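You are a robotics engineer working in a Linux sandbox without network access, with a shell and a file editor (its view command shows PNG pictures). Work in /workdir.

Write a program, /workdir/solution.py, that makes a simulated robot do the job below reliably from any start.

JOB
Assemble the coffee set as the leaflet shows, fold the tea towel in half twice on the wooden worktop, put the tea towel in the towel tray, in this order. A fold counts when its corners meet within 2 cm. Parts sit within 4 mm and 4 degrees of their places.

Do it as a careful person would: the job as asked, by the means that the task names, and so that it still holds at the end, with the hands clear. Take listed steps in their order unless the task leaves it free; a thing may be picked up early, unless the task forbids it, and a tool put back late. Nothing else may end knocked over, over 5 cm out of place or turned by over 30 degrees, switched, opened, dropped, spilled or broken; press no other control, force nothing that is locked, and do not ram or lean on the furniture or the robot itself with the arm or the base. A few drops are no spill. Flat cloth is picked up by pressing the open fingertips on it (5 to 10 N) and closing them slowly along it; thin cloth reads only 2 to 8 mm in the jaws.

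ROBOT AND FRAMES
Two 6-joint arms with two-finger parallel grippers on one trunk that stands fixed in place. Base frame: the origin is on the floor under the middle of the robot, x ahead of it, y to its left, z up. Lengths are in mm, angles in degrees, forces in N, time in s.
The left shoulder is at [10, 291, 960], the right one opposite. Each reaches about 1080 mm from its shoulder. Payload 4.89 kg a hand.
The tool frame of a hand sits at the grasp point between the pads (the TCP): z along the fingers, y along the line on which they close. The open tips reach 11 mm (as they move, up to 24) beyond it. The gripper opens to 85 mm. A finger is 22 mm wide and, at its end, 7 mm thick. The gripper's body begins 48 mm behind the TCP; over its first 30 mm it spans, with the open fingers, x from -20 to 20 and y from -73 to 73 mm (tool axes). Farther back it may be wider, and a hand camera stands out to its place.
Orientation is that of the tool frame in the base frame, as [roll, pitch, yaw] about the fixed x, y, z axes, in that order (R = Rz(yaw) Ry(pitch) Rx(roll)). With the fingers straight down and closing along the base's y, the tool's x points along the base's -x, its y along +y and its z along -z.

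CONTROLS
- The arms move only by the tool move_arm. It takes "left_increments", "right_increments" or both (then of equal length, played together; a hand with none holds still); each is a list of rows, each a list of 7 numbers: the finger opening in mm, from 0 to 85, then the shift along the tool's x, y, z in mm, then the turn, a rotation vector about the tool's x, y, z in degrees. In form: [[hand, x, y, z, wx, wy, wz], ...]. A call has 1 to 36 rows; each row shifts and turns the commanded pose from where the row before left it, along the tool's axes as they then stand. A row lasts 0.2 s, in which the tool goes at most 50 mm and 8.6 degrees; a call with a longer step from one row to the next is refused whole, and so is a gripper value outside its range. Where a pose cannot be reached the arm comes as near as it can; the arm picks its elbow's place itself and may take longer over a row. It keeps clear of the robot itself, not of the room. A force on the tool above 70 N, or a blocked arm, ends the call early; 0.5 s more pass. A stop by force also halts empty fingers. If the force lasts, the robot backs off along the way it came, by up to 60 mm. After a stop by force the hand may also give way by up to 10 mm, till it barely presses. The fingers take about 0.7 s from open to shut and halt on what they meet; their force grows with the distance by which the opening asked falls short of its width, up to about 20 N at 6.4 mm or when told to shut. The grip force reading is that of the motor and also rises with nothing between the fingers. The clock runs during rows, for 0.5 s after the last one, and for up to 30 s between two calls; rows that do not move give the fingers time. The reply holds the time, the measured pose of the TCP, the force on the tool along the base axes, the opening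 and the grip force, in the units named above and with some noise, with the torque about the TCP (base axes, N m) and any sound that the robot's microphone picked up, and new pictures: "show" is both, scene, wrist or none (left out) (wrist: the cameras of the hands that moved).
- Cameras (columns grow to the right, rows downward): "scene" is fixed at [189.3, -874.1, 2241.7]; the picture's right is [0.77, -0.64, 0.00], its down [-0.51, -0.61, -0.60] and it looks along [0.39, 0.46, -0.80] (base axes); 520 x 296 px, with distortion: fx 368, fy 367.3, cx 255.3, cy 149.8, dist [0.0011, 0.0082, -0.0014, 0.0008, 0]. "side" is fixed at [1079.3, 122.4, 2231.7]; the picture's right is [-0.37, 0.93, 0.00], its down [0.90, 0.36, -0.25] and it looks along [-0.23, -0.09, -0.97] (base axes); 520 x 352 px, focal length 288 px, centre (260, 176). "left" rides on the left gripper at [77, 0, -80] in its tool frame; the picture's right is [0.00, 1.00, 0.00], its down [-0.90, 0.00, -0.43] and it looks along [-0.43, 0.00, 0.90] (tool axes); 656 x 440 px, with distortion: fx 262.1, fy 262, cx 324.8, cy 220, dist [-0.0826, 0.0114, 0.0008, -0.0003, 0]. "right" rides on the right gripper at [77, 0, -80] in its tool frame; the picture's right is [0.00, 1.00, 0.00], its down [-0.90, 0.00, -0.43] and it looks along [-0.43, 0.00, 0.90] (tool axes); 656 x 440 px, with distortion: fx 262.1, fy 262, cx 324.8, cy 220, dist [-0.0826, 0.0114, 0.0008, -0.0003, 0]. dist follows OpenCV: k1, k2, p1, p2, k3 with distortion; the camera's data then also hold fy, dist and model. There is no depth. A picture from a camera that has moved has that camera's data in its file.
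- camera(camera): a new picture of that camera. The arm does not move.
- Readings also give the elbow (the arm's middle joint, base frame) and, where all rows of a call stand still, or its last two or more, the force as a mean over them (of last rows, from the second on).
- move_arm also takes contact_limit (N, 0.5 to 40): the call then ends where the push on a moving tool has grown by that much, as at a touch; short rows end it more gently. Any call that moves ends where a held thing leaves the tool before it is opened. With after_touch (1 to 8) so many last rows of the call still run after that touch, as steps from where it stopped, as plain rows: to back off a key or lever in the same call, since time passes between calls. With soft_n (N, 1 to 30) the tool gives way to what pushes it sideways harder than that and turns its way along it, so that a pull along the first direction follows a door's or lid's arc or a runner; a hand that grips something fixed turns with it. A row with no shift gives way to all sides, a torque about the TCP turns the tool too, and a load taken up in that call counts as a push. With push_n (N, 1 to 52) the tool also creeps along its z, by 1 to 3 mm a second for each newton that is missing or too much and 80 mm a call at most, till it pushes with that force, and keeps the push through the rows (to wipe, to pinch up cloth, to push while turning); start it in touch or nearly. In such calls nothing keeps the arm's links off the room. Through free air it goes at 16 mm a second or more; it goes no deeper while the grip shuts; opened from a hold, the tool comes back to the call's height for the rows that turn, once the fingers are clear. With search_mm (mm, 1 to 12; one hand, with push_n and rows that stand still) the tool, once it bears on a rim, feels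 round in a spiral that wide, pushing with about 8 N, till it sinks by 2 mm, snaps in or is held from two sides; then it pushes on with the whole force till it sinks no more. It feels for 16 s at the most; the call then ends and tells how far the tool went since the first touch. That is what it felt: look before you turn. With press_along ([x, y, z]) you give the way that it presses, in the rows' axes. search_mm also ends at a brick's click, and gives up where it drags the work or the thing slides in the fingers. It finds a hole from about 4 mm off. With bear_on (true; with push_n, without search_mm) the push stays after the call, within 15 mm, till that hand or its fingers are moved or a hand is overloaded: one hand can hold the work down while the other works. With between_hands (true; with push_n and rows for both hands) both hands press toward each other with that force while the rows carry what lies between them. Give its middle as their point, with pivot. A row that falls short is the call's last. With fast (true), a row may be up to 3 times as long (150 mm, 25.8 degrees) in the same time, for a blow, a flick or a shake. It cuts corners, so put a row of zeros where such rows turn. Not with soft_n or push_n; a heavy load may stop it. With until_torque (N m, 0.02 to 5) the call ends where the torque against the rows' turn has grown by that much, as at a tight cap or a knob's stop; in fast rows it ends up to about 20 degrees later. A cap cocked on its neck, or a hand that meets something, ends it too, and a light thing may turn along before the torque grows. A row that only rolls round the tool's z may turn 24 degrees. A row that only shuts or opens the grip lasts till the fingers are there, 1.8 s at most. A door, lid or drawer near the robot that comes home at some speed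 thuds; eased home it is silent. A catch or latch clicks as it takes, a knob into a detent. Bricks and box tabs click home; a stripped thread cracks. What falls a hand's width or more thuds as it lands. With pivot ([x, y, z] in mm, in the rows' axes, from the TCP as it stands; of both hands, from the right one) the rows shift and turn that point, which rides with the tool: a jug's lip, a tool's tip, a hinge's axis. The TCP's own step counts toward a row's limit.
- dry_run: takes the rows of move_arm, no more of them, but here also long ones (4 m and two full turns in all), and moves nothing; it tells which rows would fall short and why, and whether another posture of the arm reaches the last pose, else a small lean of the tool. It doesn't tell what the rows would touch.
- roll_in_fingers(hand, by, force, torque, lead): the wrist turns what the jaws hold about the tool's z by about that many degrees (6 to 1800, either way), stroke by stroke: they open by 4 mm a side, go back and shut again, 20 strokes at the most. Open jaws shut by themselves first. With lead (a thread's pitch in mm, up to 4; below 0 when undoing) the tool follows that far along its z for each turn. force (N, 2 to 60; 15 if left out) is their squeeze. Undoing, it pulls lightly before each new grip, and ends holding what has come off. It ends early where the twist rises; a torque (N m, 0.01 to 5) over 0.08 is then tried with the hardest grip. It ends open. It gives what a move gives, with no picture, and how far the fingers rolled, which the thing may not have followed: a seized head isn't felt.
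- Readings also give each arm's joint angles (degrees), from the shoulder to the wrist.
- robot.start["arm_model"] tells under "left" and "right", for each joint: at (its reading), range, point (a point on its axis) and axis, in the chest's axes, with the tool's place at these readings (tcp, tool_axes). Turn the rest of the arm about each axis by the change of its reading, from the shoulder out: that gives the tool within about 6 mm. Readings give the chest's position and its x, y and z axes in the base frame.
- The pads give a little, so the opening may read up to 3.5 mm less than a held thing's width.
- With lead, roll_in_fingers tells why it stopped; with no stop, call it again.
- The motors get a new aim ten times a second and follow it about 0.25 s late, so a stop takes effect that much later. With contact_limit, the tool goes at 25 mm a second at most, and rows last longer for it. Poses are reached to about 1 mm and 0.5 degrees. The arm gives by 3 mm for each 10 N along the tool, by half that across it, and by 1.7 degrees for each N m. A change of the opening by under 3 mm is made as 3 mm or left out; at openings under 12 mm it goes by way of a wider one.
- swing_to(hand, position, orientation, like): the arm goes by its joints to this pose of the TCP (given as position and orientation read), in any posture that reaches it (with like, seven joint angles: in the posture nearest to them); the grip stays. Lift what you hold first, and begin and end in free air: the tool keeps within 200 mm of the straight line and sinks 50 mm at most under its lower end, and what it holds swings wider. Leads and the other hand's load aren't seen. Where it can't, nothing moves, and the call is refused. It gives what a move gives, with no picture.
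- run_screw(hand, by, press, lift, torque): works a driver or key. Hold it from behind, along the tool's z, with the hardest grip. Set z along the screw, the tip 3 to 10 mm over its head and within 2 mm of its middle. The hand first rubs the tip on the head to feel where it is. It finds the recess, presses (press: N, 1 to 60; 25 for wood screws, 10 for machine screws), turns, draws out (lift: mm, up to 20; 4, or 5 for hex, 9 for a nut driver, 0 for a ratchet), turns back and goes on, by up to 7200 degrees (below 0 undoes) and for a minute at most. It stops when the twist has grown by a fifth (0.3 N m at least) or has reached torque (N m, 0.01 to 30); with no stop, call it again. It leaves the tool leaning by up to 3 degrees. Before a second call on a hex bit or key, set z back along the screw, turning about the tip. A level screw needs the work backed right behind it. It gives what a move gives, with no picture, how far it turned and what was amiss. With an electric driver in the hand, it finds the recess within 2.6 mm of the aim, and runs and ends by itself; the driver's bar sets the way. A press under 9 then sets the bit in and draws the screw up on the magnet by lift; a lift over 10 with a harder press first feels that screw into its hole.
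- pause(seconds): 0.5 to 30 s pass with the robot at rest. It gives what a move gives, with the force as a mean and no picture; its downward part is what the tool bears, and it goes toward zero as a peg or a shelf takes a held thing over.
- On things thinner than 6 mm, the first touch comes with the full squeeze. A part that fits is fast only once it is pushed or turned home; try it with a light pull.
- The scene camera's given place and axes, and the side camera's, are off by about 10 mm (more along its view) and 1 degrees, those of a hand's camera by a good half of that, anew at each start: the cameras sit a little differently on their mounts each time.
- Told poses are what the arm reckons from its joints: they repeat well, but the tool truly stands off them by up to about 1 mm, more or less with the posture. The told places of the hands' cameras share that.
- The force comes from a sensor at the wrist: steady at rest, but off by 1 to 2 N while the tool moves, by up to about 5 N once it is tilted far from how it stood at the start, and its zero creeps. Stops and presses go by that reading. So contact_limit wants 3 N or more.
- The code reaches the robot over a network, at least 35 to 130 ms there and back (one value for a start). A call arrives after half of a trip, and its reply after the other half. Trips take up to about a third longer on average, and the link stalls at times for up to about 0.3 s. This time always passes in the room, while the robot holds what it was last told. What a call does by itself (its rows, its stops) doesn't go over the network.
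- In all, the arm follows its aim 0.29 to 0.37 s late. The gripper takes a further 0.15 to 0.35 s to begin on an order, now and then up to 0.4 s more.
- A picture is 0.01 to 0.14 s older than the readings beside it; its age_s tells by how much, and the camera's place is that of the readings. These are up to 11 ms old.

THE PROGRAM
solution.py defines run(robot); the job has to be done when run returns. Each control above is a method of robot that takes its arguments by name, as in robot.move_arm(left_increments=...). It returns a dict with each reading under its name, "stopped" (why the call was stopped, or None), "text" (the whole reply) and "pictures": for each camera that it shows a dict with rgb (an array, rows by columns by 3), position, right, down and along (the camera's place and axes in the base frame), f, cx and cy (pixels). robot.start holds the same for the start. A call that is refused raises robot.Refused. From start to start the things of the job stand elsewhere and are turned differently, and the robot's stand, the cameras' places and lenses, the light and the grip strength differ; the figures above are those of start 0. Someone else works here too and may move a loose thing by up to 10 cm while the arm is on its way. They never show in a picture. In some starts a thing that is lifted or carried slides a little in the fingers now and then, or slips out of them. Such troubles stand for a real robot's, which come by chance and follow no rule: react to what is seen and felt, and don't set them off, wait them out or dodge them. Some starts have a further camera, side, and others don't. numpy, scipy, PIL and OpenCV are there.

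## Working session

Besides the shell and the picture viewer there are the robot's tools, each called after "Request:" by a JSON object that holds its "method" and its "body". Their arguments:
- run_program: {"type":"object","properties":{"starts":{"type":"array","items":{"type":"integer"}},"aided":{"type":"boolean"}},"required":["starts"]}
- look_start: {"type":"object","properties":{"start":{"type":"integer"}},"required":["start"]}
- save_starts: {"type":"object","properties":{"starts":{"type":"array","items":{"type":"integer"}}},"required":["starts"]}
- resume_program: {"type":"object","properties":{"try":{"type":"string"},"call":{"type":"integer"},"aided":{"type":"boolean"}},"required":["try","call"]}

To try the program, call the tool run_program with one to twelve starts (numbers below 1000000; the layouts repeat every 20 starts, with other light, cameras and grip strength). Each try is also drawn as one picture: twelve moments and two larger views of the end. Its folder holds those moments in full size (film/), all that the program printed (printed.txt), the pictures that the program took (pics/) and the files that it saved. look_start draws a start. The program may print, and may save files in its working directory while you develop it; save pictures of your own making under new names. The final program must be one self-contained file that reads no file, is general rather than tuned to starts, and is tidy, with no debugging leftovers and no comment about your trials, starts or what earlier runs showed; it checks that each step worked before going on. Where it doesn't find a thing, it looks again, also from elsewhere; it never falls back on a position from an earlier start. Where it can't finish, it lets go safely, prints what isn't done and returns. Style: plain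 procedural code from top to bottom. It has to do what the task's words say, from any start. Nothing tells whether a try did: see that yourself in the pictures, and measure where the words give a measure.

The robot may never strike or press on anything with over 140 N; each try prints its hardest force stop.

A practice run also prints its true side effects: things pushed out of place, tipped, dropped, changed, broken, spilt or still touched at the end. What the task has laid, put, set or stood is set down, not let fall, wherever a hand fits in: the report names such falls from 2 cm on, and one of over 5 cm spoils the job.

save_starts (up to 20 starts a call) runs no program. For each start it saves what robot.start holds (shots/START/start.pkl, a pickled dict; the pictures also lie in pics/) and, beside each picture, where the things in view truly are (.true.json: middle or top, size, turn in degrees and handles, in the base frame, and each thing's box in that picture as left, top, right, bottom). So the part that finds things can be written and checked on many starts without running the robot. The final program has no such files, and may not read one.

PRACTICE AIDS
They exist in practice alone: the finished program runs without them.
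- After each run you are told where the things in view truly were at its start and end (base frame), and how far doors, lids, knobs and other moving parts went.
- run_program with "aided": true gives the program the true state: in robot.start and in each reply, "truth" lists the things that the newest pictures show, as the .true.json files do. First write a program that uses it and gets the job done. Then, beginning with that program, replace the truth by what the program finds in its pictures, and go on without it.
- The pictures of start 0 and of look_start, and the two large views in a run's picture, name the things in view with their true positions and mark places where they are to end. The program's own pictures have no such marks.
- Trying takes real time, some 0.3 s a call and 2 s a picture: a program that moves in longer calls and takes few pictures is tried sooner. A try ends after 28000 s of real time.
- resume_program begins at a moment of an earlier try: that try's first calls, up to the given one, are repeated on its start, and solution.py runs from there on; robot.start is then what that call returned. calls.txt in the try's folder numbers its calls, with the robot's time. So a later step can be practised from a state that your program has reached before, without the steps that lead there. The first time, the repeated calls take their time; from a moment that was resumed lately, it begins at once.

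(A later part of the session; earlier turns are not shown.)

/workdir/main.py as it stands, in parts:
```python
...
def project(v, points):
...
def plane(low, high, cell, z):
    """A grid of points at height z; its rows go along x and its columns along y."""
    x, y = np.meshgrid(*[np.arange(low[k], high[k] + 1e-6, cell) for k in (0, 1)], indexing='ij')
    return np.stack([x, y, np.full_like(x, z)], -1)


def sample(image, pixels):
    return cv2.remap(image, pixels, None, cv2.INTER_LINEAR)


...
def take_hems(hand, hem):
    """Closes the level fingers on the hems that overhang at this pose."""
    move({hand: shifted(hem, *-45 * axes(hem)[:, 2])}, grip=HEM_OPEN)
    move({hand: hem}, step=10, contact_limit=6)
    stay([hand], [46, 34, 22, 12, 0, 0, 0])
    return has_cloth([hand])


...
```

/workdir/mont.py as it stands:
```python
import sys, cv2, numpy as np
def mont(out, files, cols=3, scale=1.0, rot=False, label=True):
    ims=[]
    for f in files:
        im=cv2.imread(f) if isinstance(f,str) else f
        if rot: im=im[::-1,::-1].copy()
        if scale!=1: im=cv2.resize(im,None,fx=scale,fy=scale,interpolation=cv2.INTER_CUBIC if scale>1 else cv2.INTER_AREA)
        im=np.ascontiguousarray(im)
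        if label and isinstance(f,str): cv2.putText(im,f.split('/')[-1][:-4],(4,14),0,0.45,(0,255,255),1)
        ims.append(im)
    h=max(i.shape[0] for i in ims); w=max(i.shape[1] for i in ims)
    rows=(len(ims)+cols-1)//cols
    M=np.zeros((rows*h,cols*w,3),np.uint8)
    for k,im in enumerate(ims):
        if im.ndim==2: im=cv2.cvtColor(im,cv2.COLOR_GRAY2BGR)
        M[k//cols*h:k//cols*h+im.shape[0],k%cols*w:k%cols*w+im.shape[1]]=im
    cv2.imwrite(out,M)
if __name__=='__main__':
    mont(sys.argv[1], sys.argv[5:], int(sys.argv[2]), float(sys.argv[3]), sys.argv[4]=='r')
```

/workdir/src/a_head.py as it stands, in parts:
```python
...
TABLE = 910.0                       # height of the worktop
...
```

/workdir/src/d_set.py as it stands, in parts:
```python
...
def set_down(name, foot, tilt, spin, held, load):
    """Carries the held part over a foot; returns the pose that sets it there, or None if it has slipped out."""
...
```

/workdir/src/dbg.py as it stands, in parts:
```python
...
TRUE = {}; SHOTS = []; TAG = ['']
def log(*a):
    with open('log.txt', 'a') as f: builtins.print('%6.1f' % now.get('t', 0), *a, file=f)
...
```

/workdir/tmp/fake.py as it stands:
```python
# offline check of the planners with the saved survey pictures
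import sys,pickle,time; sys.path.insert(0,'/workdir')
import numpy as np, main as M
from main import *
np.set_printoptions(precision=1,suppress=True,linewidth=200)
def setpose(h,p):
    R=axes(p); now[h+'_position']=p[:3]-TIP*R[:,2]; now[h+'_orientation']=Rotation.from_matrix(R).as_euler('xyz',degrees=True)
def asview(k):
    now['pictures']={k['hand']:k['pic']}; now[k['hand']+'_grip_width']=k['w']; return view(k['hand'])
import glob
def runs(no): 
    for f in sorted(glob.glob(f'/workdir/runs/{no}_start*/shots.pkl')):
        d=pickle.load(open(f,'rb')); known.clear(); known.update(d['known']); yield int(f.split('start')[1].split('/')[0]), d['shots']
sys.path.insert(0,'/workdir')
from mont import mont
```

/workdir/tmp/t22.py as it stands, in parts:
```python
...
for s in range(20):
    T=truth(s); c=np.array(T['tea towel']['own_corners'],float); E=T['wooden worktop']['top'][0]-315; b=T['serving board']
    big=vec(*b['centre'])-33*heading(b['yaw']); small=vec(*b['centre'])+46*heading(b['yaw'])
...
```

Request:
{"method": "run_program", "body": {"starts": [265,275,273,277,279,269,271,268,272,270], "aided": true}}

```text
start 265: the program ran to its end; ended at 280 s after 113 calls; force stops 0; side effects: none; picture: runs/029_start265/film.png
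truly, at the start (base frame, mm): serving board middle [729.0, -168.0, 916.0], turned 91.0 degrees; tasting glass middle [831.0, -256.0, 945.0], turned -168.0 degrees; filter saucer middle [742.0, -406.0, 919.0], turned 61.0 degrees; filter chamber middle [880.0, -356.0, 936.0], turned 9.0 degrees; filter press middle [879.0, -472.0, 930.0], turned 14.0 degrees; filter lid middle [631.0, -369.0, 923.0], turned -136.0 degrees; milk pot middle [641.0, -143.0, 932.0], turned 74.0 degrees; tea towel middle [870.0, 151.0, 911.0], its own corners [[712.0, -54.0, 911.0], [1013.0, -57.0, 911.0], [1022.0, 346.0, 911.0], [721.0, 348.0, 911.0]], 100% lying open; wooden worktop top [890.0, 41.0, 910.0], turned -90.0 degrees; towel tray top [758.0, 507.0, 914.0], turned -96.0 degrees
truly, at the end (base frame, mm): serving board middle [729.0, -167.0, 916.0], turned 90.0 degrees; tasting glass middle [730.0, -199.0, 953.0], turned -168.0 degrees; filter saucer middle [729.0, -198.0, 991.0], turned 61.0 degrees; filter chamber middle [729.0, -199.0, 1015.0], turned 9.0 degrees; filter press middle [729.0, -199.0, 1013.0], turned 15.0 degrees; filter lid middle [729.0, -199.0, 1049.0], turned -136.0 degrees; milk pot middle [728.0, -120.0, 940.0], turned -15.0 degrees; tea towel middle [755.0, 507.0, 919.0], its own corners [[683.0, 410.0, 916.0], [691.0, 417.0, 927.0], [669.0, 416.0, 916.0], [668.0, 427.0, 930.0]], 27% lying open; wooden worktop top [890.0, 41.0, 910.0], turned -90.0 degrees; towel tray top [758.0, 507.0, 914.0], turned -96.0 degrees; towel tray middle [758.0, 507.0, 925.0], turned -96.0 degrees
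truly, parts that move: top sink unit drawer slides from 0 (shut) to 475 (open) mm: 0 at the start, 0 to 0 on the way, 0 at the end; second sink unit drawer slides from 0 (shut) to 475 (open) mm: 0 at the start, 0 to 0 on the way, 0 at the end

start 275: the program ran to its end; ended at 305 s after 117 calls; force stops 0; side effects: none; picture: runs/029_start275/film.png
truly, at the start (base frame, mm): serving board middle [884.0, -240.0, 916.0], turned 105.0 degrees; tasting glass middle [661.0, -336.0, 945.0], turned 40.0 degrees; filter saucer middle [879.0, -547.0, 919.0], turned -64.0 degrees; filter chamber middle [902.0, -427.0, 936.0], turned -100.0 degrees; filter press middle [779.0, -416.0, 930.0], turned -161.0 degrees; filter lid middle [757.0, -214.0, 923.0], turned 54.0 degrees; milk pot middle [671.0, -425.0, 932.0], turned 17.0 degrees; tea towel middle [870.0, 101.0, 911.0], its own corners [[712.0, -104.0, 911.0], [1013.0, -107.0, 911.0], [1022.0, 296.0, 911.0], [721.0, 298.0, 911.0]], 100% lying open; wooden worktop top [890.0, -9.0, 910.0], turned -90.0 degrees; towel tray top [777.0, 450.0, 914.0], turned -93.0 degrees
truly, at the end (base frame, mm): serving board middle [884.0, -240.0, 916.0], turned 105.0 degrees; tasting glass middle [893.0, -271.0, 953.0], turned 40.0 degrees; filter saucer middle [893.0, -271.0, 991.0], turned -64.0 degrees; filter chamber middle [893.0, -272.0, 1015.0], turned -94.0 degrees; filter press middle [893.0, -273.0, 1013.0], turned -161.0 degrees; filter lid middle [893.0, -272.0, 1049.0], turned 55.0 degrees; milk pot middle [871.0, -194.0, 940.0], turned -44.0 degrees; tea towel middle [752.0, 443.0, 918.0], its own corners [[675.0, 342.0, 915.0], [678.0, 347.0, 927.0], [666.0, 360.0, 925.0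], [672.0, 367.0, 930.0]], 27% lying open; wooden worktop top [890.0, -9.0, 910.0], turned -90.0 degrees; towel tray top [777.0, 450.0, 914.0], turned -93.0 degrees; towel tray middle [777.0, 450.0, 925.0], turned -93.0 degrees
truly, parts that move: top sink unit drawer slides from 0 (shut) to 475 (open) mm: 0 at the start, 0 to 0 on the way, 0 at the end; second sink unit drawer slides from 0 (shut) to 475 (open) mm: 0 at the start, 0 to 0 on the way, 0 at the end; third sink unit drawer slides from 0 (shut) to 475 (open) mm: 0 at the start, 0 to 0 on the way, 0 at the end

start 273: the program ran to its end; ended at 290 s after 114 calls; force stops 0; side effects: none; picture: runs/029_start273/film.png
truly, at the start (base frame, mm): serving board middle [799.0, -251.0, 916.0], turned -87.0 degrees; tasting glass middle [903.0, -361.0, 945.0], turned 119.0 degrees; filter saucer middle [790.0, -469.0, 919.0], turned 114.0 degrees; filter chamber middle [778.0, -105.0, 936.0], turned 106.0 degrees; filter press middle [686.0, -384.0, 931.0], turned -167.0 degrees; filter lid middle [679.0, -490.0, 924.0], turned -160.0 degrees; milk pot middle [647.0, -221.0, 932.0], turned 127.0 degrees; tea towel middle [870.0, 151.0, 911.0], its own corners [[712.0, -54.0, 911.0], [1013.0, -57.0, 911.0], [1022.0, 346.0, 911.0], [721.0, 348.0, 911.0]], 100% lying open; wooden worktop top [890.0, 41.0, 910.0], turned -90.0 degrees; towel tray top [814.0, 500.0, 914.0], turned -87.0 degrees
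truly, at the end (base frame, mm): serving board middle [799.0, -251.0, 916.0], turned -87.0 degrees; tasting glass middle [798.0, -218.0, 953.0], turned 120.0 degrees; filter saucer middle [798.0, -217.0, 991.0], turned 112.0 degrees; filter chamber middle [798.0, -218.0, 1015.0], turned 146.0 degrees; filter press middle [799.0, -218.0, 1013.0], turned -167.0 degrees; filter lid middle [797.0, -218.0, 1049.0], turned -160.0 degrees; milk pot middle [801.0, -296.0, 940.0], turned -172.0 degrees; tea towel middle [775.0, 497.0, 918.0], its own corners [[709.0, 394.0, 915.0], [712.0, 399.0, 927.0], [697.0, 402.0, 924.0], [700.0, 411.0, 931.0]], 28% lying open; wooden worktop top [890.0, 41.0, 910.0], turned -90.0 degrees; towel tray top [814.0, 500.0, 914.0], turned -87.0 degrees; towel tray middle [814.0, 500.0, 925.0], turned -87.0 degrees
truly, parts that move: top sink unit drawer slides from 0 (shut) to 475 (open) mm: 0 at the start, 0 to 0 on the way, 0 at the end; second sink unit drawer slides from 0 (shut) to 475 (open) mm: 0 at the start, 0 to 0 on the way, 0 at the end; third sink unit drawer slides from 0 (shut) to 475 (open) mm: 0 at the start, 0 to 0 on the way, 0 at the end

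start 277: the program ran to its end; ended at 328 s after 137 calls; force stops 0; side effects: none; picture: runs/029_start277/film.png
truly, at the start (base frame, mm): serving board middle [713.0, -225.0, 916.0], turned 112.0 degrees; tasting glass middle [886.0, -93.0, 945.0], turned -61.0 degrees; filter saucer middle [901.0, -411.0, 919.0], turned 68.0 degrees; filter chamber middle [842.0, -212.0, 936.0], turned -152.0 degrees; filter press middle [685.0, -405.0, 931.0], turned 130.0 degrees; filter lid middle [778.0, -366.0, 923.0], turned -103.0 degrees; milk pot middle [779.0, -64.0, 932.0], turned -175.0 degrees; tea towel middle [874.0, 191.0, 911.0], its own corners [[723.0, -19.0, 911.0], [1024.0, -11.0, 911.0], [1019.0, 391.0, 911.0], [717.0, 384.0, 911.0]], 100% lying open; wooden worktop top [890.0, 91.0, 910.0], turned -90.0 degrees; towel tray top [765.0, 560.0, 914.0], turned -92.0 degrees
truly, at the end (base frame, mm): serving board middle [713.0, -225.0, 916.0], turned 112.0 degrees; tasting glass middle [726.0, -256.0, 953.0], turned -61.0 degrees; filter saucer middle [726.0, -257.0, 991.0], turned 68.0 degrees; filter chamber middle [726.0, -256.0, 1015.0], turned -153.0 degrees; filter press middle [725.0, -256.0, 1013.0], turned 127.0 degrees; filter lid middle [726.0, -256.0, 1049.0], turned -105.0 degrees; milk pot middle [695.0, -183.0, 940.0], turned 136.0 degrees; tea towel middle [735.0, 560.0, 918.0], its own corners [[666.0, 457.0, 915.0], [673.0, 460.0, 927.0], [658.0, 466.0, 925.0], [666.0, 470.0, 932.0]], 27% lying open; wooden worktop top [890.0, 91.0, 910.0], turned -90.0 degrees; towel tray top [765.0, 560.0, 914.0], turned -92.0 degrees; towel tray middle [765.0, 560.0, 925.0], turned -92.0 degrees
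truly, parts that move: top sink unit drawer slides from 0 (shut) to 475 (open) mm: 0 at the start, 0 to 0 on the way, 0 at the end; second sink unit drawer slides from 0 (shut) to 475 (open) mm: 0 at the start, 0 to 0 on the way, 0 at the end; third sink unit drawer slides from 0 (shut) to 475 (open) mm: 0 at the start, 0 to 0 on the way, 0 at the end

start 279: the program ran to its end; ended at 288 s after 117 calls; force stops 0; side effects: none; picture: runs/029_start279/film.png
truly, at the start (base frame, mm): serving board middle [785.0, -225.0, 916.0], turned -90.0 degrees; tasting glass middle [671.0, -168.0, 945.0], turned 29.0 degrees; filter saucer middle [747.0, -374.0, 919.0], turned 93.0 degrees; filter chamber middle [635.0, -273.0, 936.0], turned 112.0 degrees; filter press middle [911.0, -156.0, 930.0], turned 97.0 degrees; filter lid middle [894.0, -321.0, 923.0], turned -162.0 degrees; milk pot middle [837.0, -81.0, 932.0], turned -76.0 degrees; tea towel middle [910.0, 237.0, 911.0], its own corners [[749.0, 34.0, 911.0], [1050.0, 28.0, 911.0], [1064.0, 430.0, 911.0], [763.0, 437.0, 911.0]], 100% lying open; wooden worktop top [890.0, 141.0, 910.0], turned -90.0 degrees; towel tray top [797.0, 598.0, 914.0], turned -93.0 degrees
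truly, at the end (base frame, mm): serving board middle [785.0, -225.0, 916.0], turned -90.0 degrees; tasting glass middle [785.0, -192.0, 953.0], turned 30.0 degrees; filter saucer middle [785.0, -191.0, 991.0], turned 72.0 degrees; filter chamber middle [784.0, -191.0, 1015.0], turned 112.0 degrees; filter press middle [784.0, -191.0, 1013.0], turned 127.0 degrees; filter lid middle [784.0, -190.0, 1049.0], turned -163.0 degrees; milk pot middle [785.0, -271.0, 940.0], turned -16.0 degrees; tea towel middle [769.0, 598.0, 919.0], its own corners [[680.0, 506.0, 915.0], [687.0, 509.0, 927.0], [682.0, 509.0, 929.0], [820.0, 600.0, 924.0]], 26% lying open; wooden worktop top [890.0, 141.0, 910.0], turned -90.0 degrees; towel tray top [797.0, 598.0, 914.0], turned -93.0 degrees
truly, parts that move: top sink unit drawer slides from 0 (shut) to 475 (open) mm: 0 at the start, 0 to 0 on the way, 0 at the end; second sink unit drawer slides from 0 (shut) to 475 (open) mm: 0 at the start, 0 to 0 on the way, 0 at the end; third sink unit drawer slides from 0 (shut) to 475 (open) mm: 0 at the start, 0 to 0 on the way, 0 at the end

start 269: the program ran to its end; ended at 316 s after 132 calls; force stops 0; side effects: none; picture: runs/029_start269/film.png
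truly, at the start (base frame, mm): serving board middle [855.0, -398.0, 916.0], turned 175.0 degrees; tasting glass middle [760.0, -509.0, 945.0], turned -176.0 degrees; filter saucer middle [895.0, -539.0, 919.0], turned -87.0 degrees; filter chamber middle [901.0, -257.0, 936.0], turned 9.0 degrees; filter press middle [717.0, -391.0, 930.0], turned 162.0 degrees; filter lid middle [714.0, -83.0, 923.0], turned -3.0 degrees; milk pot middle [715.0, -301.0, 932.0], turned 67.0 degrees; tea towel middle [920.0, 101.0, 911.0], its own corners [[762.0, -104.0, 911.0], [1063.0, -107.0, 911.0], [1072.0, 296.0, 911.0], [771.0, 298.0, 911.0]], 100% lying open; wooden worktop top [940.0, -9.0, 910.0], turned -90.0 degrees; towel tray top [811.0, 447.0, 914.0], turned -91.0 degrees
truly, at the end (base frame, mm): serving board middle [855.0, -398.0, 916.0], turned 175.0 degrees; tasting glass middle [889.0, -402.0, 953.0], turned -176.0 degrees; filter saucer middle [888.0, -401.0, 991.0], turned -85.0 degrees; filter chamber middle [888.0, -401.0, 1015.0], turned 9.0 degrees; filter press middle [888.0, -400.0, 1013.0], turned 162.0 degrees; filter lid middle [889.0, -400.0, 1049.0], turned -3.0 degrees; milk pot middle [809.0, -394.0, 940.0], turned 67.0 degrees; tea towel middle [786.0, 396.0, 918.0], its own corners [[707.0, 304.0, 915.0], [707.0, 308.0, 925.0], [700.0, 304.0, 924.0], [712.0, 308.0, 927.0]], 27% lying open; wooden worktop top [940.0, -9.0, 910.0], turned -90.0 degrees; towel tray top [811.0, 396.0, 914.0], turned -91.0 degrees; towel tray middle [811.0, 396.0, 925.0], turned -91.0 degrees
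truly, parts that move: top sink unit drawer slides from 0 (shut) to 475 (open) mm: 0 at the start, 0 to 0 on the way, 0 at the end; second sink unit drawer slides from 0 (shut) to 475 (open) mm: 0 at the start, 0 to 0 on the way, 0 at the end; third sink unit drawer slides from 0 (shut) to 475 (open) mm: 0 at the start, 0 to 0 on the way, 0 at the end

start 271: the program ran to its end; ended at 283 s after 112 calls; force stops 0; side effects: none; picture: runs/029_start271/film.png
truly, at the start (base frame, mm): serving board middle [774.0, -339.0, 916.0], turned 169.0 degrees; tasting glass middle [921.0, -200.0, 945.0], turned 66.0 degrees; filter saucer middle [703.0, -496.0, 919.0], turned -11.0 degrees; filter chamber middle [835.0, -170.0, 936.0], turned -16.0 degrees; filter press middle [745.0, -215.0, 931.0], turned 178.0 degrees; filter lid middle [911.0, -497.0, 923.0], turned -114.0 degrees; milk pot middle [920.0, -386.0, 932.0], turned 10.0 degrees; tea towel middle [920.0, 101.0, 911.0], its own corners [[762.0, -104.0, 911.0], [1063.0, -107.0, 911.0], [1072.0, 296.0, 911.0], [771.0, 298.0, 911.0]], 100% lying open; wooden worktop top [940.0, -9.0, 910.0], turned -90.0 degrees; towel tray top [885.0, 462.0, 914.0], turned -90.0 degrees
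truly, at the end (base frame, mm): serving board middle [774.0, -339.0, 916.0], turned 169.0 degrees; tasting glass middle [807.0, -346.0, 953.0], turned 66.0 degrees; filter saucer middle [807.0, -345.0, 991.0], turned -7.0 degrees; filter chamber middle [807.0, -346.0, 1015.0], turned -16.0 degrees; filter press middle [806.0, -346.0, 1013.0], turned 178.0 degrees; filter lid middle [807.0, -346.0, 1049.0], turned -114.0 degrees; milk pot middle [729.0, -331.0, 940.0], turned -26.0 degrees; tea towel middle [852.0, 451.0, 918.0], its own corners [[785.0, 346.0, 915.0], [790.0, 347.0, 926.0], [780.0, 349.0, 925.0], [783.0, 367.0, 929.0]], 27% lying open; wooden worktop top [940.0, -9.0, 910.0], turned -90.0 degrees; towel tray top [885.0, 462.0, 914.0], turned -90.0 degrees
truly, parts that move: top sink unit drawer slides from 0 (shut) to 475 (open) mm: 0 at the start, 0 to 0 on the way, 0 at the end; second sink unit drawer slides from 0 (shut) to 475 (open) mm: 0 at the start, 0 to 0 on the way, 0 at the end; third sink unit drawer slides from 0 (shut) to 475 (open) mm: 0 at the start, 0 to 0 on the way, 0 at the end; tap lever turns from 0 (shut) to 40 (open) degrees: 0 at the start, 0 to 0 on the way, 0 at the end; tap spout turns from 0 (shut) to 60 (open) degrees: 0 at the start, 0 to 0 on the way, 0 at the end

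start 268: the program ran to its end; ended at 288 s after 113 calls; force stops 0; side effects: none; picture: runs/029_start268/film.png
truly, at the start (base frame, mm): serving board middle [720.0, -336.0, 916.0], turned -104.0 degrees; tasting glass middle [823.0, -106.0, 945.0], turned -80.0 degrees; filter saucer middle [891.0, -313.0, 919.0], turned 146.0 degrees; filter chamber middle [715.0, -121.0, 936.0], turned -63.0 degrees; filter press middle [844.0, -462.0, 930.0], turned 3.0 degrees; filter lid middle [711.0, -478.0, 924.0], turned -116.0 degrees; milk pot middle [610.0, -330.0, 932.0], turned 122.0 degrees; tea towel middle [866.0, 135.0, 911.0], its own corners [[708.0, -71.0, 911.0], [1009.0, -71.0, 915.0], [1017.0, 331.0, 911.0], [716.0, 332.0, 911.0]], 100% lying open; wooden worktop top [890.0, 41.0, 910.0], turned -90.0 degrees; towel tray top [751.0, 505.0, 914.0], turned -90.0 degrees
truly, at the end (base frame, mm): serving board middle [720.0, -336.0, 916.0], turned -104.0 degrees; tasting glass middle [727.0, -305.0, 953.0], turned -80.0 degrees; filter saucer middle [727.0, -305.0, 991.0], turned 146.0 degrees; filter chamber middle [727.0, -304.0, 1015.0], turned -63.0 degrees; filter press middle [727.0, -304.0, 1013.0], turned 3.0 degrees; filter lid middle [728.0, -303.0, 1049.0], turned -119.0 degrees; milk pot middle [708.0, -380.0, 940.0], turned -178.0 degrees; tea towel middle [728.0, 496.0, 918.0], its own corners [[663.0, 392.0, 915.0], [667.0, 395.0, 927.0], [654.0, 398.0, 926.0], [656.0, 411.0, 932.0]], 27% lying open; wooden worktop top [890.0, 41.0, 910.0], turned -90.0 degrees; towel tray top [751.0, 505.0, 914.0], turned -90.0 degrees; towel tray middle [751.0, 505.0, 925.0], turned -90.0 degrees
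truly, parts that move: top sink unit drawer slides from 0 (shut) to 475 (open) mm: 0 at the start, 0 to 0 on the way, 0 at the end; second sink unit drawer slides from 0 (shut) to 475 (open) mm: 0 at the start, 0 to 0 on the way, 0 at the end; third sink unit drawer slides from 0 (shut) to 475 (open) mm: 0 at the start, 0 to 0 on the way, 0 at the end

start 272: the program ran to its end; ended at 331 s after 128 calls; force stops 0; side effects: none; picture: runs/029_start272/film.png
truly, at the start (base frame, mm): serving board middle [812.0, -280.0, 916.0], turned 22.0 degrees; tasting glass middle [778.0, -41.0, 945.0], turned 89.0 degrees; filter saucer middle [865.0, -449.0, 919.0], turned -113.0 degrees; filter chamber middle [740.0, -156.0, 936.0], turned -129.0 degrees; filter press middle [654.0, -181.0, 930.0], turned 64.0 degrees; filter lid middle [668.0, -410.0, 923.0], turned -143.0 degrees; milk pot middle [867.0, -163.0, 932.0], turned -107.0 degrees; tea towel middle [870.0, 201.0, 911.0], its own corners [[712.0, -4.0, 911.0], [1013.0, -7.0, 911.0], [1022.0, 396.0, 911.0], [721.0, 398.0, 911.0]], 100% lying open; wooden worktop top [890.0, 91.0, 910.0], turned -90.0 degrees; towel tray top [817.0, 559.0, 914.0], turned -90.0 degrees
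truly, at the end (base frame, mm): serving board middle [812.0, -280.0, 916.0], turned 22.0 degrees; tasting glass middle [781.0, -291.0, 953.0], turned 89.0 degrees; filter saucer middle [780.0, -290.0, 991.0], turned -112.0 degrees; filter chamber middle [780.0, -290.0, 1015.0], turned -131.0 degrees; filter press middle [781.0, -290.0, 1013.0], turned 65.0 degrees; filter lid middle [781.0, -291.0, 1049.0], turned -144.0 degrees; milk pot middle [855.0, -262.0, 940.0], turned 116.0 degrees; tea towel middle [799.0, 549.0, 918.0], its own corners [[734.0, 442.0, 915.0], [739.0, 444.0, 927.0], [729.0, 449.0, 925.0], [730.0, 462.0, 930.0]], 27% lying open; wooden worktop top [890.0, 91.0, 910.0], turned -90.0 degrees; towel tray top [817.0, 559.0, 914.0], turned -90.0 degrees
truly, parts that move: top sink unit drawer slides from 0 (shut) to 475 (open) mm: 0 at the start, 0 to 0 on the way, 0 at the end; second sink unit drawer slides from 0 (shut) to 475 (open) mm: 0 at the start, 0 to 0 on the way, 0 at the end; third sink unit drawer slides from 0 (shut) to 475 (open) mm: 0 at the start, 0 to 0 on the way, 0 at the end; tap lever turns from 0 (shut) to 40 (open) degrees: 0 at the start, 0 to 0 on the way, 0 at the end; tap spout turns from 0 (shut) to 60 (open) degrees: 0 at the start, 0 to 0 on the way, 0 at the end

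start 270: the program ran to its end; ended at 283 s after 113 calls; force stops 0; side effects: none; picture: runs/029_start270/film.png
truly, at the start (base frame, mm): serving board middle [695.0, -313.0, 916.0], turned -161.0 degrees; tasting glass middle [918.0, -99.0, 945.0], turned 82.0 degrees; filter saucer middle [846.0, -463.0, 919.0], turned 39.0 degrees; filter chamber middle [758.0, -105.0, 936.0], turned 95.0 degrees; filter press middle [634.0, -61.0, 930.0], turned -71.0 degrees; filter lid middle [658.0, -443.0, 923.0], turned 42.0 degrees; milk pot middle [921.0, -305.0, 932.0], turned 145.0 degrees; tea towel middle [870.0, 151.0, 911.0], its own corners [[712.0, -54.0, 911.0], [1013.0, -57.0, 911.0], [1022.0, 346.0, 911.0], [721.0, 348.0, 911.0]], 100% lying open; wooden worktop top [890.0, 41.0, 910.0], turned -90.0 degrees; towel tray top [801.0, 493.0, 914.0], turned -91.0 degrees
truly, at the end (base frame, mm): serving board middle [695.0, -313.0, 916.0], turned -161.0 degrees; tasting glass middle [728.0, -301.0, 953.0], turned 82.0 degrees; filter saucer middle [727.0, -300.0, 991.0], turned 39.0 degrees; filter chamber middle [727.0, -301.0, 1016.0], turned 95.0 degrees; filter press middle [727.0, -302.0, 1013.0], turned -71.0 degrees; filter lid middle [727.0, -301.0, 1049.0], turned 41.0 degrees; milk pot middle [653.0, -326.0, 940.0], turned 138.0 degrees; tea towel middle [772.0, 490.0, 918.0], its own corners [[696.0, 393.0, 915.0], [700.0, 396.0, 925.0], [688.0, 400.0, 923.0], [692.0, 409.0, 929.0]], 28% lying open; wooden worktop top [890.0, 41.0, 910.0], turned -90.0 degrees; towel tray top [801.0, 493.0, 914.0], turned -91.0 degrees; towel tray middle [801.0, 493.0, 925.0], turned -91.0 degrees
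truly, parts that move: top sink unit drawer slides from 0 (shut) to 475 (open) mm: 0 at the start, 0 to 0 on the way, 0 at the end; second sink unit drawer slides from 0 (shut) to 475 (open) mm: 0 at the start, 0 to 0 on the way, 0 at the end; third sink unit drawer slides from 0 (shut) to 475 (open) mm: 0 at the start, 0 to 0 on the way, 0 at the end
```

```bash
cd /workdir; cat > fl.sh <<'E'
#!/bin/sh
# summary of a full run
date; for d in runs/$1_*; do echo == $d; awk '/touch_down/{t=t" "$5} /is_seated/{a=a" |"t; if($0!~/-> True/)a=a" NOTSEATED"; if($NF!=0)a=a" TILT"$NF; t=""} /look_again/{a=a" RELOOK"} /set_down.*None/{a=a" SLIP"} END{print "   seat",a}' $d/log.txt; sed -n '/see_towel/,$p' $d/log.txt | grep -v -E "carry -> True|fold_.* -> True|over$|play take_hems.* True|play   *True|is_in_tray -> True|see_tray" | sed 's/cpu [0-9.]* //; s/-> ([^T]*TRUE//; s/stopped in row \([0-9]*\).*got/row \1/' | tail -n +2 | cut -c1-${2:-170}; grep -E "PRINT|crash" $d/log.txt | head -1; done
E
chmod +x fl.sh; ./fl.sh 029
```

```text
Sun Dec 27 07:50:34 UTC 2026
== runs/029_start265
   seat  | -0.20 | -0.20 | -0.30 | -0.10 | -0.10 | 0.10
 166.9 # see_towel  (561,-54,-23) (848,-50,1) (846,354,1) (557,347,-23)
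 175.6 # pinch [left,right] 36 -> True [2.0, 2.0]
 189.5 # see_towel  c0(-12,-55,-4) c1(+6,+2,10) c3(-11,347,-1) c2-c3(-7,-1,8) top 16 MAX 7
 202.8 # take_hems right -> True 2.3
 209.0 # pinch [left] 30 -> True [2.0]
 232.7 # see_stack  c0(-5,-66,1) c1(+5,+2,12) c2(-16,-2,4) c3(-13,+4,16) top 30 MAX 21
 251.6 # see_stack  c0(62,-66,1) c1(+5,+2,12) c2(-17,-2,5) c3(-13,+4,16) top 29 MAX 22
 261.2 # pinch [left] 38 -> True [3.5]
 277.1 # see_stack  c0(108,410,6) c1(+8,+7,17) c2(-14,+6,6) c3(-15,+17,20) top 29 MAX 25
== runs/029_start268
   seat  | 0.20 | 0.10 | -0.20 | -0.30 | 0.00 | 0.40
 170.9 # see_towel  (562,-111,-24) (847,-106,1) (846,296,1) (556,291,-22)
 180.0 # pinch [left,right] 36 -> True [2.1, 2.1]
 194.0 # see_towel  c0(-12,-111,-5) c1(+3,+4,8) c3(-13,292,-2) c2-c3(-2,-1,10) top 16 MAX 5
 208.1 # take_hems right -> True 2.4
 214.5 # pinch [left] 30 -> True [8.1]
 238.2 # see_stack  c0(-9,-126,-9) c1(-2,+4,5) c2(-15,+3,0) c3(-11,+5,9) top 19 MAX 15
 258.5 # see_stack  c0(63,-126,1) c1(+5,+4,12) c2(-11,+4,13) c3(-4,+6,19) top 19 MAX 16
 268.4 # pinch [left] 38 -> True [7.5]
 285.3 # see_stack  c0(89,392,5) c1(+4,+3,17) c2(-9,+6,16) c3(-7,+19,22) top 24 MAX 20
== runs/029_start269
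   seat  | 0.00 | 0.10 | -0.10 | -0.21 | -0.08 | 0.21
 165.4 # see_towel  (611,-112,-25) (896,-108,1) (895,295,1) (606,289,-23)
 175.8 # pinch [left,right] 36 -> True [2.0, 2.0]
 189.4 # see_towel  c0(-12,-113,-8) c1(+1,+1,6) c3(-7,289,-1) c2-c3(-12,-3,4) top 15 MAX 12
 202.8 # take_hems right -> True 2.3
 209.0 # pinch [left] 30 -> True [7.9]
 219.9   play fold_sideways  False None ('left', '[ 731.6 -121.2 1010.7   -0.3   -0.1   90.2]', 'to', '[ 733.1 -121.5 1029.7   -0.6    0.1   90.2]', 'F', [-0.1, 0.3, -0.4
 232.4 # see_stack  c0(-7,-123,-16) c1(-7,+1,-4) c2(-15,-5,-12) c3(-9,-4,4) top 18 MAX 16
 250.0 # see_stack  c0(59,-124,1) c1(+3,+1,12) c2(-8,-4,13) c3(+4,-3,16) top 18 MAX 12
 259.1 # pinch [left] 38 -> True [3.6]
 274.9 # see_stack  c0(84,354,5) c1(+1,+5,15) c2(-7,+0,14) c3(+5,+5,17) top 25 MAX 13
 274.9 # is_in_tray -> False 
 280.0 # see_stack  c0(84,354,5) c1(+1,+5,15) c2(-7,+0,14) c3(+5,+5,17) top 25 MAX 13
 284.8   play  False row 9 ('left', '[789.  541.3 933.2  -0.1   0.1  -0.2]', 'to', '[788.8 541.6 917.    0.    0.    0. ]', 'F', [-0.4, -0.8, 1.4], 'w', 38.3)
 288.9 # pinch [left] 38 -> False [0.0]
 294.4 # see_stack  c0(84,329,5) c1(+0,+5,15) c2(-7,+0,14) c3(+5,+5,17) top 23 MAX 13
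 294.4 # is_in_tray -> False 
 299.5 # see_stack  c0(84,329,5) c1(+0,+5,15) c2(-7,+0,14) c3(+5,+5,17) top 23 MAX 13
 304.0   play  False row 9 ('left', '[788.6 516.1 933.2   0.1   0.1   0. ]', 'to', '[788.8 516.  917.    0.    0.    0. ]', 'F', [-0.4, -0.6, 0.2], 'w', 38.3)
 308.1 # pinch [left] 38 -> False [0.0]
 313.6 # see_stack  c0(84,304,5) c1(+0,+4,15) c2(-7,+0,14) c3(+5,+4,17) top 23 MAX 13
== runs/029_start270
   seat  | -0.02 | 0.20 | 0.00 | -0.40 | -0.10 | 0.31
 168.7 # see_towel  (561,-113,-25) (846,-109,1) (846,294,1) (557,289,-23)
 177.6 # pinch [left,right] 36 -> True [1.9, 2.5]
 191.3 # see_towel  c0(-15,-114,-7) c1(+3,+2,8) c3(-14,288,-3) c2-c3(-7,-2,7) top 16 MAX 7
 205.2 # take_hems right -> True 2.5
 211.5 # pinch [left] 30 -> True [4.3]
 234.7 # see_stack  c0(-9,-120,-5) c1(+1,+1,9) c2(-17,-7,3) c3(-13,-2,11) top 25 MAX 20
 254.5 # see_stack  c0(63,-120,1) c1(+4,+1,11) c2(-14,-7,6) c3(-10,-2,15) top 23 MAX 20
 264.1 # pinch [left] 38 -> True [4.7]
 280.7 # see_stack  c0(120,393,5) c1(+4,+3,15) c2(-8,+7,13) c3(-4,+16,19) top 25 MAX 16
== runs/029_start271
   seat  | -0.19 | -2.50 | -0.40 | 0.00 | -0.20 | 0.00
 169.1 # see_towel  (612,-112,-25) (896,-108,1) (894,295,1) (606,289,-24)
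 178.4 # pinch [left,right] 36 -> True [2.0, 2.0]
 192.2 # see_towel  c0(-12,-112,-8) c1(+3,+2,6) c3(-12,289,-5) c2-c3(-7,-1,5) top 15 MAX 7
 206.3 # take_hems right -> True 2.4
 212.6 # pinch [left] 30 -> True [6.8]
 236.4 # see_stack  c0(-9,-129,-15) c1(-5,+2,-1) c2(-13,+0,-7) c3(-11,+6,2) top 23 MAX 13
 254.5 # see_stack  c0(55,-129,1) c1(+3,+2,12) c2(-6,+0,10) c3(-2,+7,17) top 23 MAX 9
 263.7 # pinch [left] 38 -> True [7.6]
 280.3 # see_stack  c0(162,346,5) c1(+5,+1,16) c2(-5,+3,15) c3(-2,+21,19) top 27 MAX 21
== runs/029_start272
   seat  | -0.40 | -0.20 | 0.00 | -0.40 | 0.10 RELOOK | 3.70 0.09
 204.4 # see_towel  (561,-111,-25) (846,-107,1) (845,297,1) (556,291,-23)
 218.2 # pinch [left,right] 36 -> True [2.4, 2.4]
 232.3 # see_towel  c0(-13,-111,-6) c1(+6,+2,9) c3(-14,291,-3) c2-c3(-4,-1,9) top 16 MAX 6
 246.9 # take_hems right -> True 2.4
 253.3 # pinch [left] 30 -> True [8.4]
 277.6 # see_stack  c0(-12,-135,-14) c1(-3,+3,2) c2(-19,+16,-1) c3(-10,+9,6) top 21 MAX 25
 298.6 # see_stack  c0(58,-136,1) c1(+4,+3,12) c2(-7,+4,10) c3(-2,+9,17) top 21 MAX 11
 308.6 # pinch [left] 38 -> True [8.8]
 328.0 # see_stack  c0(159,442,5) c1(+5,+2,17) c2(-5,+7,15) c3(-4,+20,20) top 24 MAX 20
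== runs/029_start273
   seat  | -0.40 | -0.70 | -0.50 | -0.30 | -0.40 | -0.10
 169.1 # see_towel  (561,-89,-24) (847,-86,1) (846,317,1) (556,312,-22)
 179.0 # pinch [left,right] 36 -> True [2.4, 2.4]
 192.7 # see_towel  c0(-12,-90,-3) c1(+6,+3,9) c3(-13,311,-1) c2-c3(-5,-1,10) top 15 MAX 7
 211.0 # take_hems right -> True 3.2
 217.2 # pinch [left] 30 -> True [4.4]
 240.6 # see_stack  c0(-3,-95,0) c1(+6,+4,11) c2(-14,+0,-2) c3(-12,+0,16) top 22 MAX 20
 261.5 # see_stack  c0(69,-94,1) c1(+6,+3,11) c2(-17,-1,1) c3(-12,+0,16) top 22 MAX 23
 271.0 # pinch [left] 38 -> True [5.6]
 287.2 # see_stack  c0(134,394,5) c1(+3,+5,17) c2(-12,+8,14) c3(-9,+17,21) top 24 MAX 19
== runs/029_start275
   seat  | -0.10 | 0.31 | -0.21 | -0.21 | 0.11 | 3.70 4.10 0.20
 182.9 # see_towel  (561,-112,-24) (847,-107,1) (844,296,1) (556,289,-24)
 197.0 # pinch [left,right] 36 -> True [2.0, 2.0]
 211.2 # see_towel  c0(-12,-113,-3) c1(+4,+5,9) c3(-14,289,-2) c2-c3(-2,+1,10) top 16 MAX 6
 224.9 # take_hems right -> True 2.4
 231.3 # pinch [left] 30 -> True [7.7]
 243.6   play fold_sideways  False None ('left', '[ 677.4 -114.5 1028.2   -0.1    0.2   89.9]', 'to', '[ 673.  -116.5 1032.    -1.5    0.4   89.9]', 'F', [0.1, -0.4, -0.3
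 256.4 # see_stack  c0(-12,-127,-8) c1(+0,+4,6) c2(-14,+6,1) c3(-8,+10,11) top 19 MAX 15
 276.0 # see_stack  c0(53,-128,1) c1(+5,+4,12) c2(-10,+6,11) c3(-3,+11,18) top 19 MAX 15
 285.9 # pinch [left] 38 -> True [7.7]
 302.4 # see_stack  c0(100,342,5) c1(+3,+5,17) c2(-9,+18,15) c3(-3,+25,20) top 23 MAX 25
== runs/029_start277
   seat  | -0.60 | -0.39 | -0.10 RELOOK | -0.39 | -0.20 | 6.90 7.10 6.70 7.20 6.80 7.00 7.10
 207.7 # see_towel  (560,-103,-24) (845,-98,1) (846,304,1) (557,299,-23)
 221.2 # pinch [left,right] 36 -> True [2.2, 3.3]
 235.1 # see_towel  c0(-13,-104,-7) c1(+6,+3,8) c3(-13,299,-3) c2-c3(-5,-2,6) top 16 MAX 7
 249.1 # take_hems right -> True 2.2
 255.3 # pinch [left] 30 -> True [5.2]
 278.6 # see_stack  c0(-9,-118,-10) c1(+0,+3,6) c2(-16,+5,-1) c3(-11,+5,10) top 20 MAX 17
 298.9 # see_stack  c0(65,-118,1) c1(+8,+3,12) c2(-11,+5,11) c3(-4,+6,19) top 20 MAX 19
 308.4 # pinch [left] 38 -> True [5.5]
 325.6 # see_stack  c0(92,457,5) c1(+7,+3,17) c2(-8,+9,15) c3(+0,+13,22) top 24 MAX 16
== runs/029_start279
   seat  | -0.20 | -0.20 | -0.20 | -0.21 | -0.10 | 5.29 5.41 0.10
 171.7 # see_towel  (561,-66,-24) (846,-57,1) (842,345,1) (556,336,-27)
 181.4 # pinch [left,right] 36 -> True [2.0, 2.0]
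 195.3 # see_towel  c0(-10,-65,-4) c1(+4,+3,9) c3(-14,337,-9) c2-c3(-5,+0,1) top 16 MAX 5
 209.2 # take_hems right -> True 8.4
 215.4 # pinch [left] 30 -> True [5.2]
 238.7 # see_stack  c0(-10,-69,-12) c1(-1,+2,3) c2(-7,-8,-1) c3(+121,+91,9) top 22 MAX 162
 258.6 # see_stack  c0(53,-69,1) c1(+6,+2,12) c2(-1,-9,10) c3(+127,+92,10) top 22 MAX 163
 268.2 # pinch [left] 38 -> True [3.2]
 285.3 # see_stack  c0(107,506,5) c1(+7,+3,17) c2(+2,+3,19) c3(+140,+94,14) top 26 MAX 169
```

```bash
cd /workdir; grep -h "play take_hems" runs/029_*/log.txt | cut -c1-200; grep -B6 -A12 "look_again" runs/029_start272/log.txt runs/029_start277/log.txt | grep -v -E "find_|survey" | sed 's/runs.029_start//; s/.log.txt//; s/stopped in row \([0-9]*\).*got/row \1/' | cut -c1-220; grep -E "milk pot|touch" runs/029_start277/log.txt | tail -14 | cut -c1-200
```

```text
 199.9   play take_hems right True None ('right', '[572.3 334.6 913.7  72.1   0.1  90.2]', 'to', '[572.  333.8 913.   72.    0.   90. ]', 'F', [0.2, -2.3, -2.1], 'w', 50.3)
 204.7   play take_hems right True None ('right', '[571.4 277.8 911.9  71.9   0.1  89.8]', 'to', '[571.  277.4 913.   72.    0.   90. ]', 'F', [1.6, 0.2, 4.4], 'w', 50.1)
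 199.9   play take_hems right True None ('right', '[620.2 271.  912.   72.    0.5  90.4]', 'to', '[620.  270.5 913.   72.    0.   90. ]', 'F', [-1.1, 1.2, -1.5], 'w', 50.4)
 201.8   play take_hems right True None ('right', '[572.9 273.8 913.7  72.4   0.2  90. ]', 'to', '[573.  273.4 913.   72.    0.   90. ]', 'F', [1.9, -5.3, -0.3], 'w', 50.5)
 203.0   play take_hems right True None ('right', '[620.1 273.8 912.6  72.1  -0.   90.1]', 'to', '[620.  273.9 913.   72.    0.   90. ]', 'F', [0.8, -1.3, -0.3], 'w', 50.0)
 242.9   play take_hems right True None ('right', '[572.3 277.7 912.7  71.9   0.2  90. ]', 'to', '[572. 277. 913.  72.   0.  90.]', 'F', [-0.1, -2.8, 0.2], 'w', 50.4)
 203.5   play take_hems right True None ('right', '[571.7 298.8 912.9  72.    0.   90. ]', 'to', '[572.  298.7 913.   72.    0.   90. ]', 'F', [-0.2, 1.7, -0.9], 'w', 50.0)
 221.9   play take_hems right True None ('right', '[571.1 277.8 913.   71.8   0.4  90. ]', 'to', '[572.  277.9 913.   72.    0.   90. ]', 'F', [1.1, 1.8, -0.5], 'w', 50.4)
 245.5   play take_hems right True None ('right', '[571.7 285.1 913.   72.    0.2  90. ]', 'to', '[571.  283.8 913.   72.    0.   90. ]', 'F', [-0.3, 2.4, -0.9], 'w', 50.3)
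 205.7   play take_hems right True None ('right', '[570.2 320.5 912.9  72.3   0.1  90.1]', 'to', '[570.  321.1 913.   72.    0.   90. ]', 'F', [-1.7, 2.7, -0.3], 'w', 50.0)
272- 127.2 # plan_grip milk pot -> [2,-10,-140] cpu 0.4 
272- 133.4   play pick milk pot True None ('right', '[ 868.5 -163.5  922.8    2.3   -0.2   -9.8]', 'to', '[ 868.6 -163.   922.3    2.    -0.3  -10. ]', 'F', [-0.6, -0.4, 0.4], 'w', 58.0)
272- 137.8 # pick milk pot -> None cpu 0.4 ('err [ 10.5 -95. ] z[910.0, 954.0] tilt 0', 58.0)
272: 155.6 # look_again [milk pot] -> None cpu 1.0 
272- 155.6 # plan_grip milk pot -> [4,0,-140] cpu 0.4 
272- 162.8   play pick milk pot True None ('right', '[860.1 -67.3 922.1   4.1   0.1   0.4]', 'to', '[860.1 -67.5 922.3   4.    0.    0. ]', 'F', [0.8, -0.1, -0.3], 'w', 58.0)
272- 164.8 # pick milk pot -> [4,-140] cpu 0.4 ('err [ 2.  -1.5] z[910.0, 954.0] tilt 0', 36.0)
272- 170.2 # set_down milk pot -> [ 855.4 -262.1  930.2   -3.1   -2.6 -140. ] cpu 0.0 in hand [ 2.8 -0.2 11.7] held [ 1.  -0.  12.1] tilt 0 w 36.0
272- 170.2 # board_in_place milk pot -> True cpu 0.0 
272- 172.4 # touch_down -> 3.70 cpu 0.0 
272- 175.2 # touch_down -> 0.09 cpu 0.0 
272- 180.9 # is_seated [D] milk pot -> True cpu 0.0 seen [ 1.5 -1.5  0. ] true [0.8 1. ] z[918.0, 962.0] tilt 0
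272- 180.9 # put milk pot -> True cpu 0.1 
272- 188.8 # see_towel -> (714,-2) (945,2) (945,396) (721,398) cpu 0.2 TRUE (712,-4,1) (1013,-7,1) (1022,396,1) (721,398,1)
272- 204.4 # see_towel -> (563,-106) (846,-104) (844,296) (561,293) cpu 0.2 TRUE (561,-111,-25) (846,-107,1) (845,297,1) (556,291,-23)
272- 218.2 # pinch [left,right] 36 -> True cpu 0.0 [2.4, 2.4]
--
277-  93.2 # pick filter press -> None cpu 0.5 ('err [ 67.5 -10. ] z[910.0, 951.0] tilt 0', 36.3)
277: 110.5 # look_again [filter press,filter lid,milk pot] -> None cpu 1.8 
277- 110.5 # plan_grip filter press -> [0,0,0] cpu 0.3 
277- 118.8   play pick filter press True None ('right', '[ 617.5 -397.1  941.    -0.3   -0.3   -0.2]', 'to', '[ 617.5 -396.5  941.     0.     0.     0. ]', 'F', [0.0, 0.9, -0.4], 'w', 36.3)
277- 120.3 # pick filter press -> [0,0] cpu 0.5 ('err [-0.5  0.5] z[910.0, 951.0] tilt 0', 11.8)
277- 123.9 # set_down filter press -> [ 724.6 -255.5 1023.     0.     0.     0. ] cpu 0.0 in hand [-0.   0.  30.7] held [-0.4  0.  30.7] tilt 1 w 11.8
277- 123.9 # board_in_place filter press -> True cpu 0.0 
277- 128.4 # touch_down -> -0.39 cpu 0.0 
277- 135.8 # is_seated [D] filter press -> True cpu 0.0 seen [-0.5 -0.5  0. ] true [-1.5  0.1] z[992.0, 1033.0] tilt 0
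277- 135.8 # put filter press -> True cpu 0.1 
277- 135.8 # plan_grip filter lid -> [0,0,0] cpu 0.3 
277- 141.6   play pick filter lid True None ('right', '[ 778.3 -366.6  925.9    0.2    0.1    0.2]', 'to', '[ 778. -367.  926.    0.    0.    0.]', 'F', [-0.2, 0.3, 0.7], 'w', 37.7)
277- 143.1 # pick filter lid -> [0,0] cpu 0.4 ('err [0. 0.] z[910.0, 937.0] tilt 0', 15.5)
277- 146.3 # set_down filter lid -> [ 725.3 -255.5 1051.4    0.     0.     0. ] cpu 0.0 in hand [ 0.6 -0.3 15.5] held [ 0.3 -0.  16. ] tilt 0 w 15.5
 154.0 # plan_grip milk pot -> [0,0,-50] cpu 0.4 
 160.2   play pick milk pot True None ('right', '[778.3 -63.7 922.6  -0.   -0.1  -0. ]', 'to', '[778.5 -63.5 922.3   0.    0.    0. ]', 'F', [0.4, 0.7, 0.1], 'w', 58.1)
 162.2 # pick milk pot -> [0,-50] cpu 0.4 ('err [-0.5 -0.5] z[910.0, 954.0] tilt 0', 37.4)
 164.9 # set_down milk pot -> [ 694.9 -181.9  930.7    0.     0.   -50. ] cpu 0.0 in hand [-0.8 -0.1 13.2] held [-0.1  0.  12.7] tilt 0 w 37.4
 164.9 # board_in_place milk pot -> True cpu 0.0 
 167.0 # touch_down -> 6.90 cpu 0.0 
 169.4 # touch_down -> 7.10 cpu 0.0 
 172.1 # touch_down -> 6.70 cpu 0.0 
 174.5 # touch_down -> 7.20 cpu 0.0 
 177.0 # touch_down -> 6.80 cpu 0.0 
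 179.5 # touch_down -> 7.00 cpu 0.0 
 182.1 # touch_down -> 7.10 cpu 0.0 
 187.5 # is_seated [D] milk pot -> True cpu 0.0 seen [ 0.5 -1.5  0. ] true [-1.  -0.2] z[918.0, 962.0] tilt 0
 187.5 # put milk pot -> True cpu 0.2 
```

```bash
cd /workdir/tmp; cat > t14.py <<'E'
from fake import *
import sys
ims=[]
want=[int(a) for a in sys.argv[2].split(',')]
for no,shots in runs(sys.argv[1]):
    if no not in want: continue
    S=[k for k in shots if k['tag'].startswith('see_stack')]
    for j in sys.argv[3].split(','):
        if int(j)>=len(S): continue
        k=S[int(j)]
        v=asview(k); c=np.array(k['truth']['tea towel']['own_corners'],float)
        lo=np.r_[c[0,0]-40, c[0,1]-40]
        P=plane(lo,lo+(240,290),0.7,TABLE+14)
        im=sample(v['rgb'],project(v,P)).copy()
        for j,q in enumerate(c): cv2.circle(im,tuple(np.int32((q[:2]-lo)[::-1]/0.7)),2,[(255,0,0),(0,200,0),(0,0,255),(255,0,255)][j],-1)
        im=im[::-1,::-1,::-1].copy(); cv2.putText(im,str(no),(4,14),0,0.5,(0,255,255),1); ims.append(im)
mont('m.png',ims,int(sys.argv[4]) if len(sys.argv)>4 else 3)
E
python3 t14.py 029 269,275,279 0,1,2
```

```text
(no output)
```

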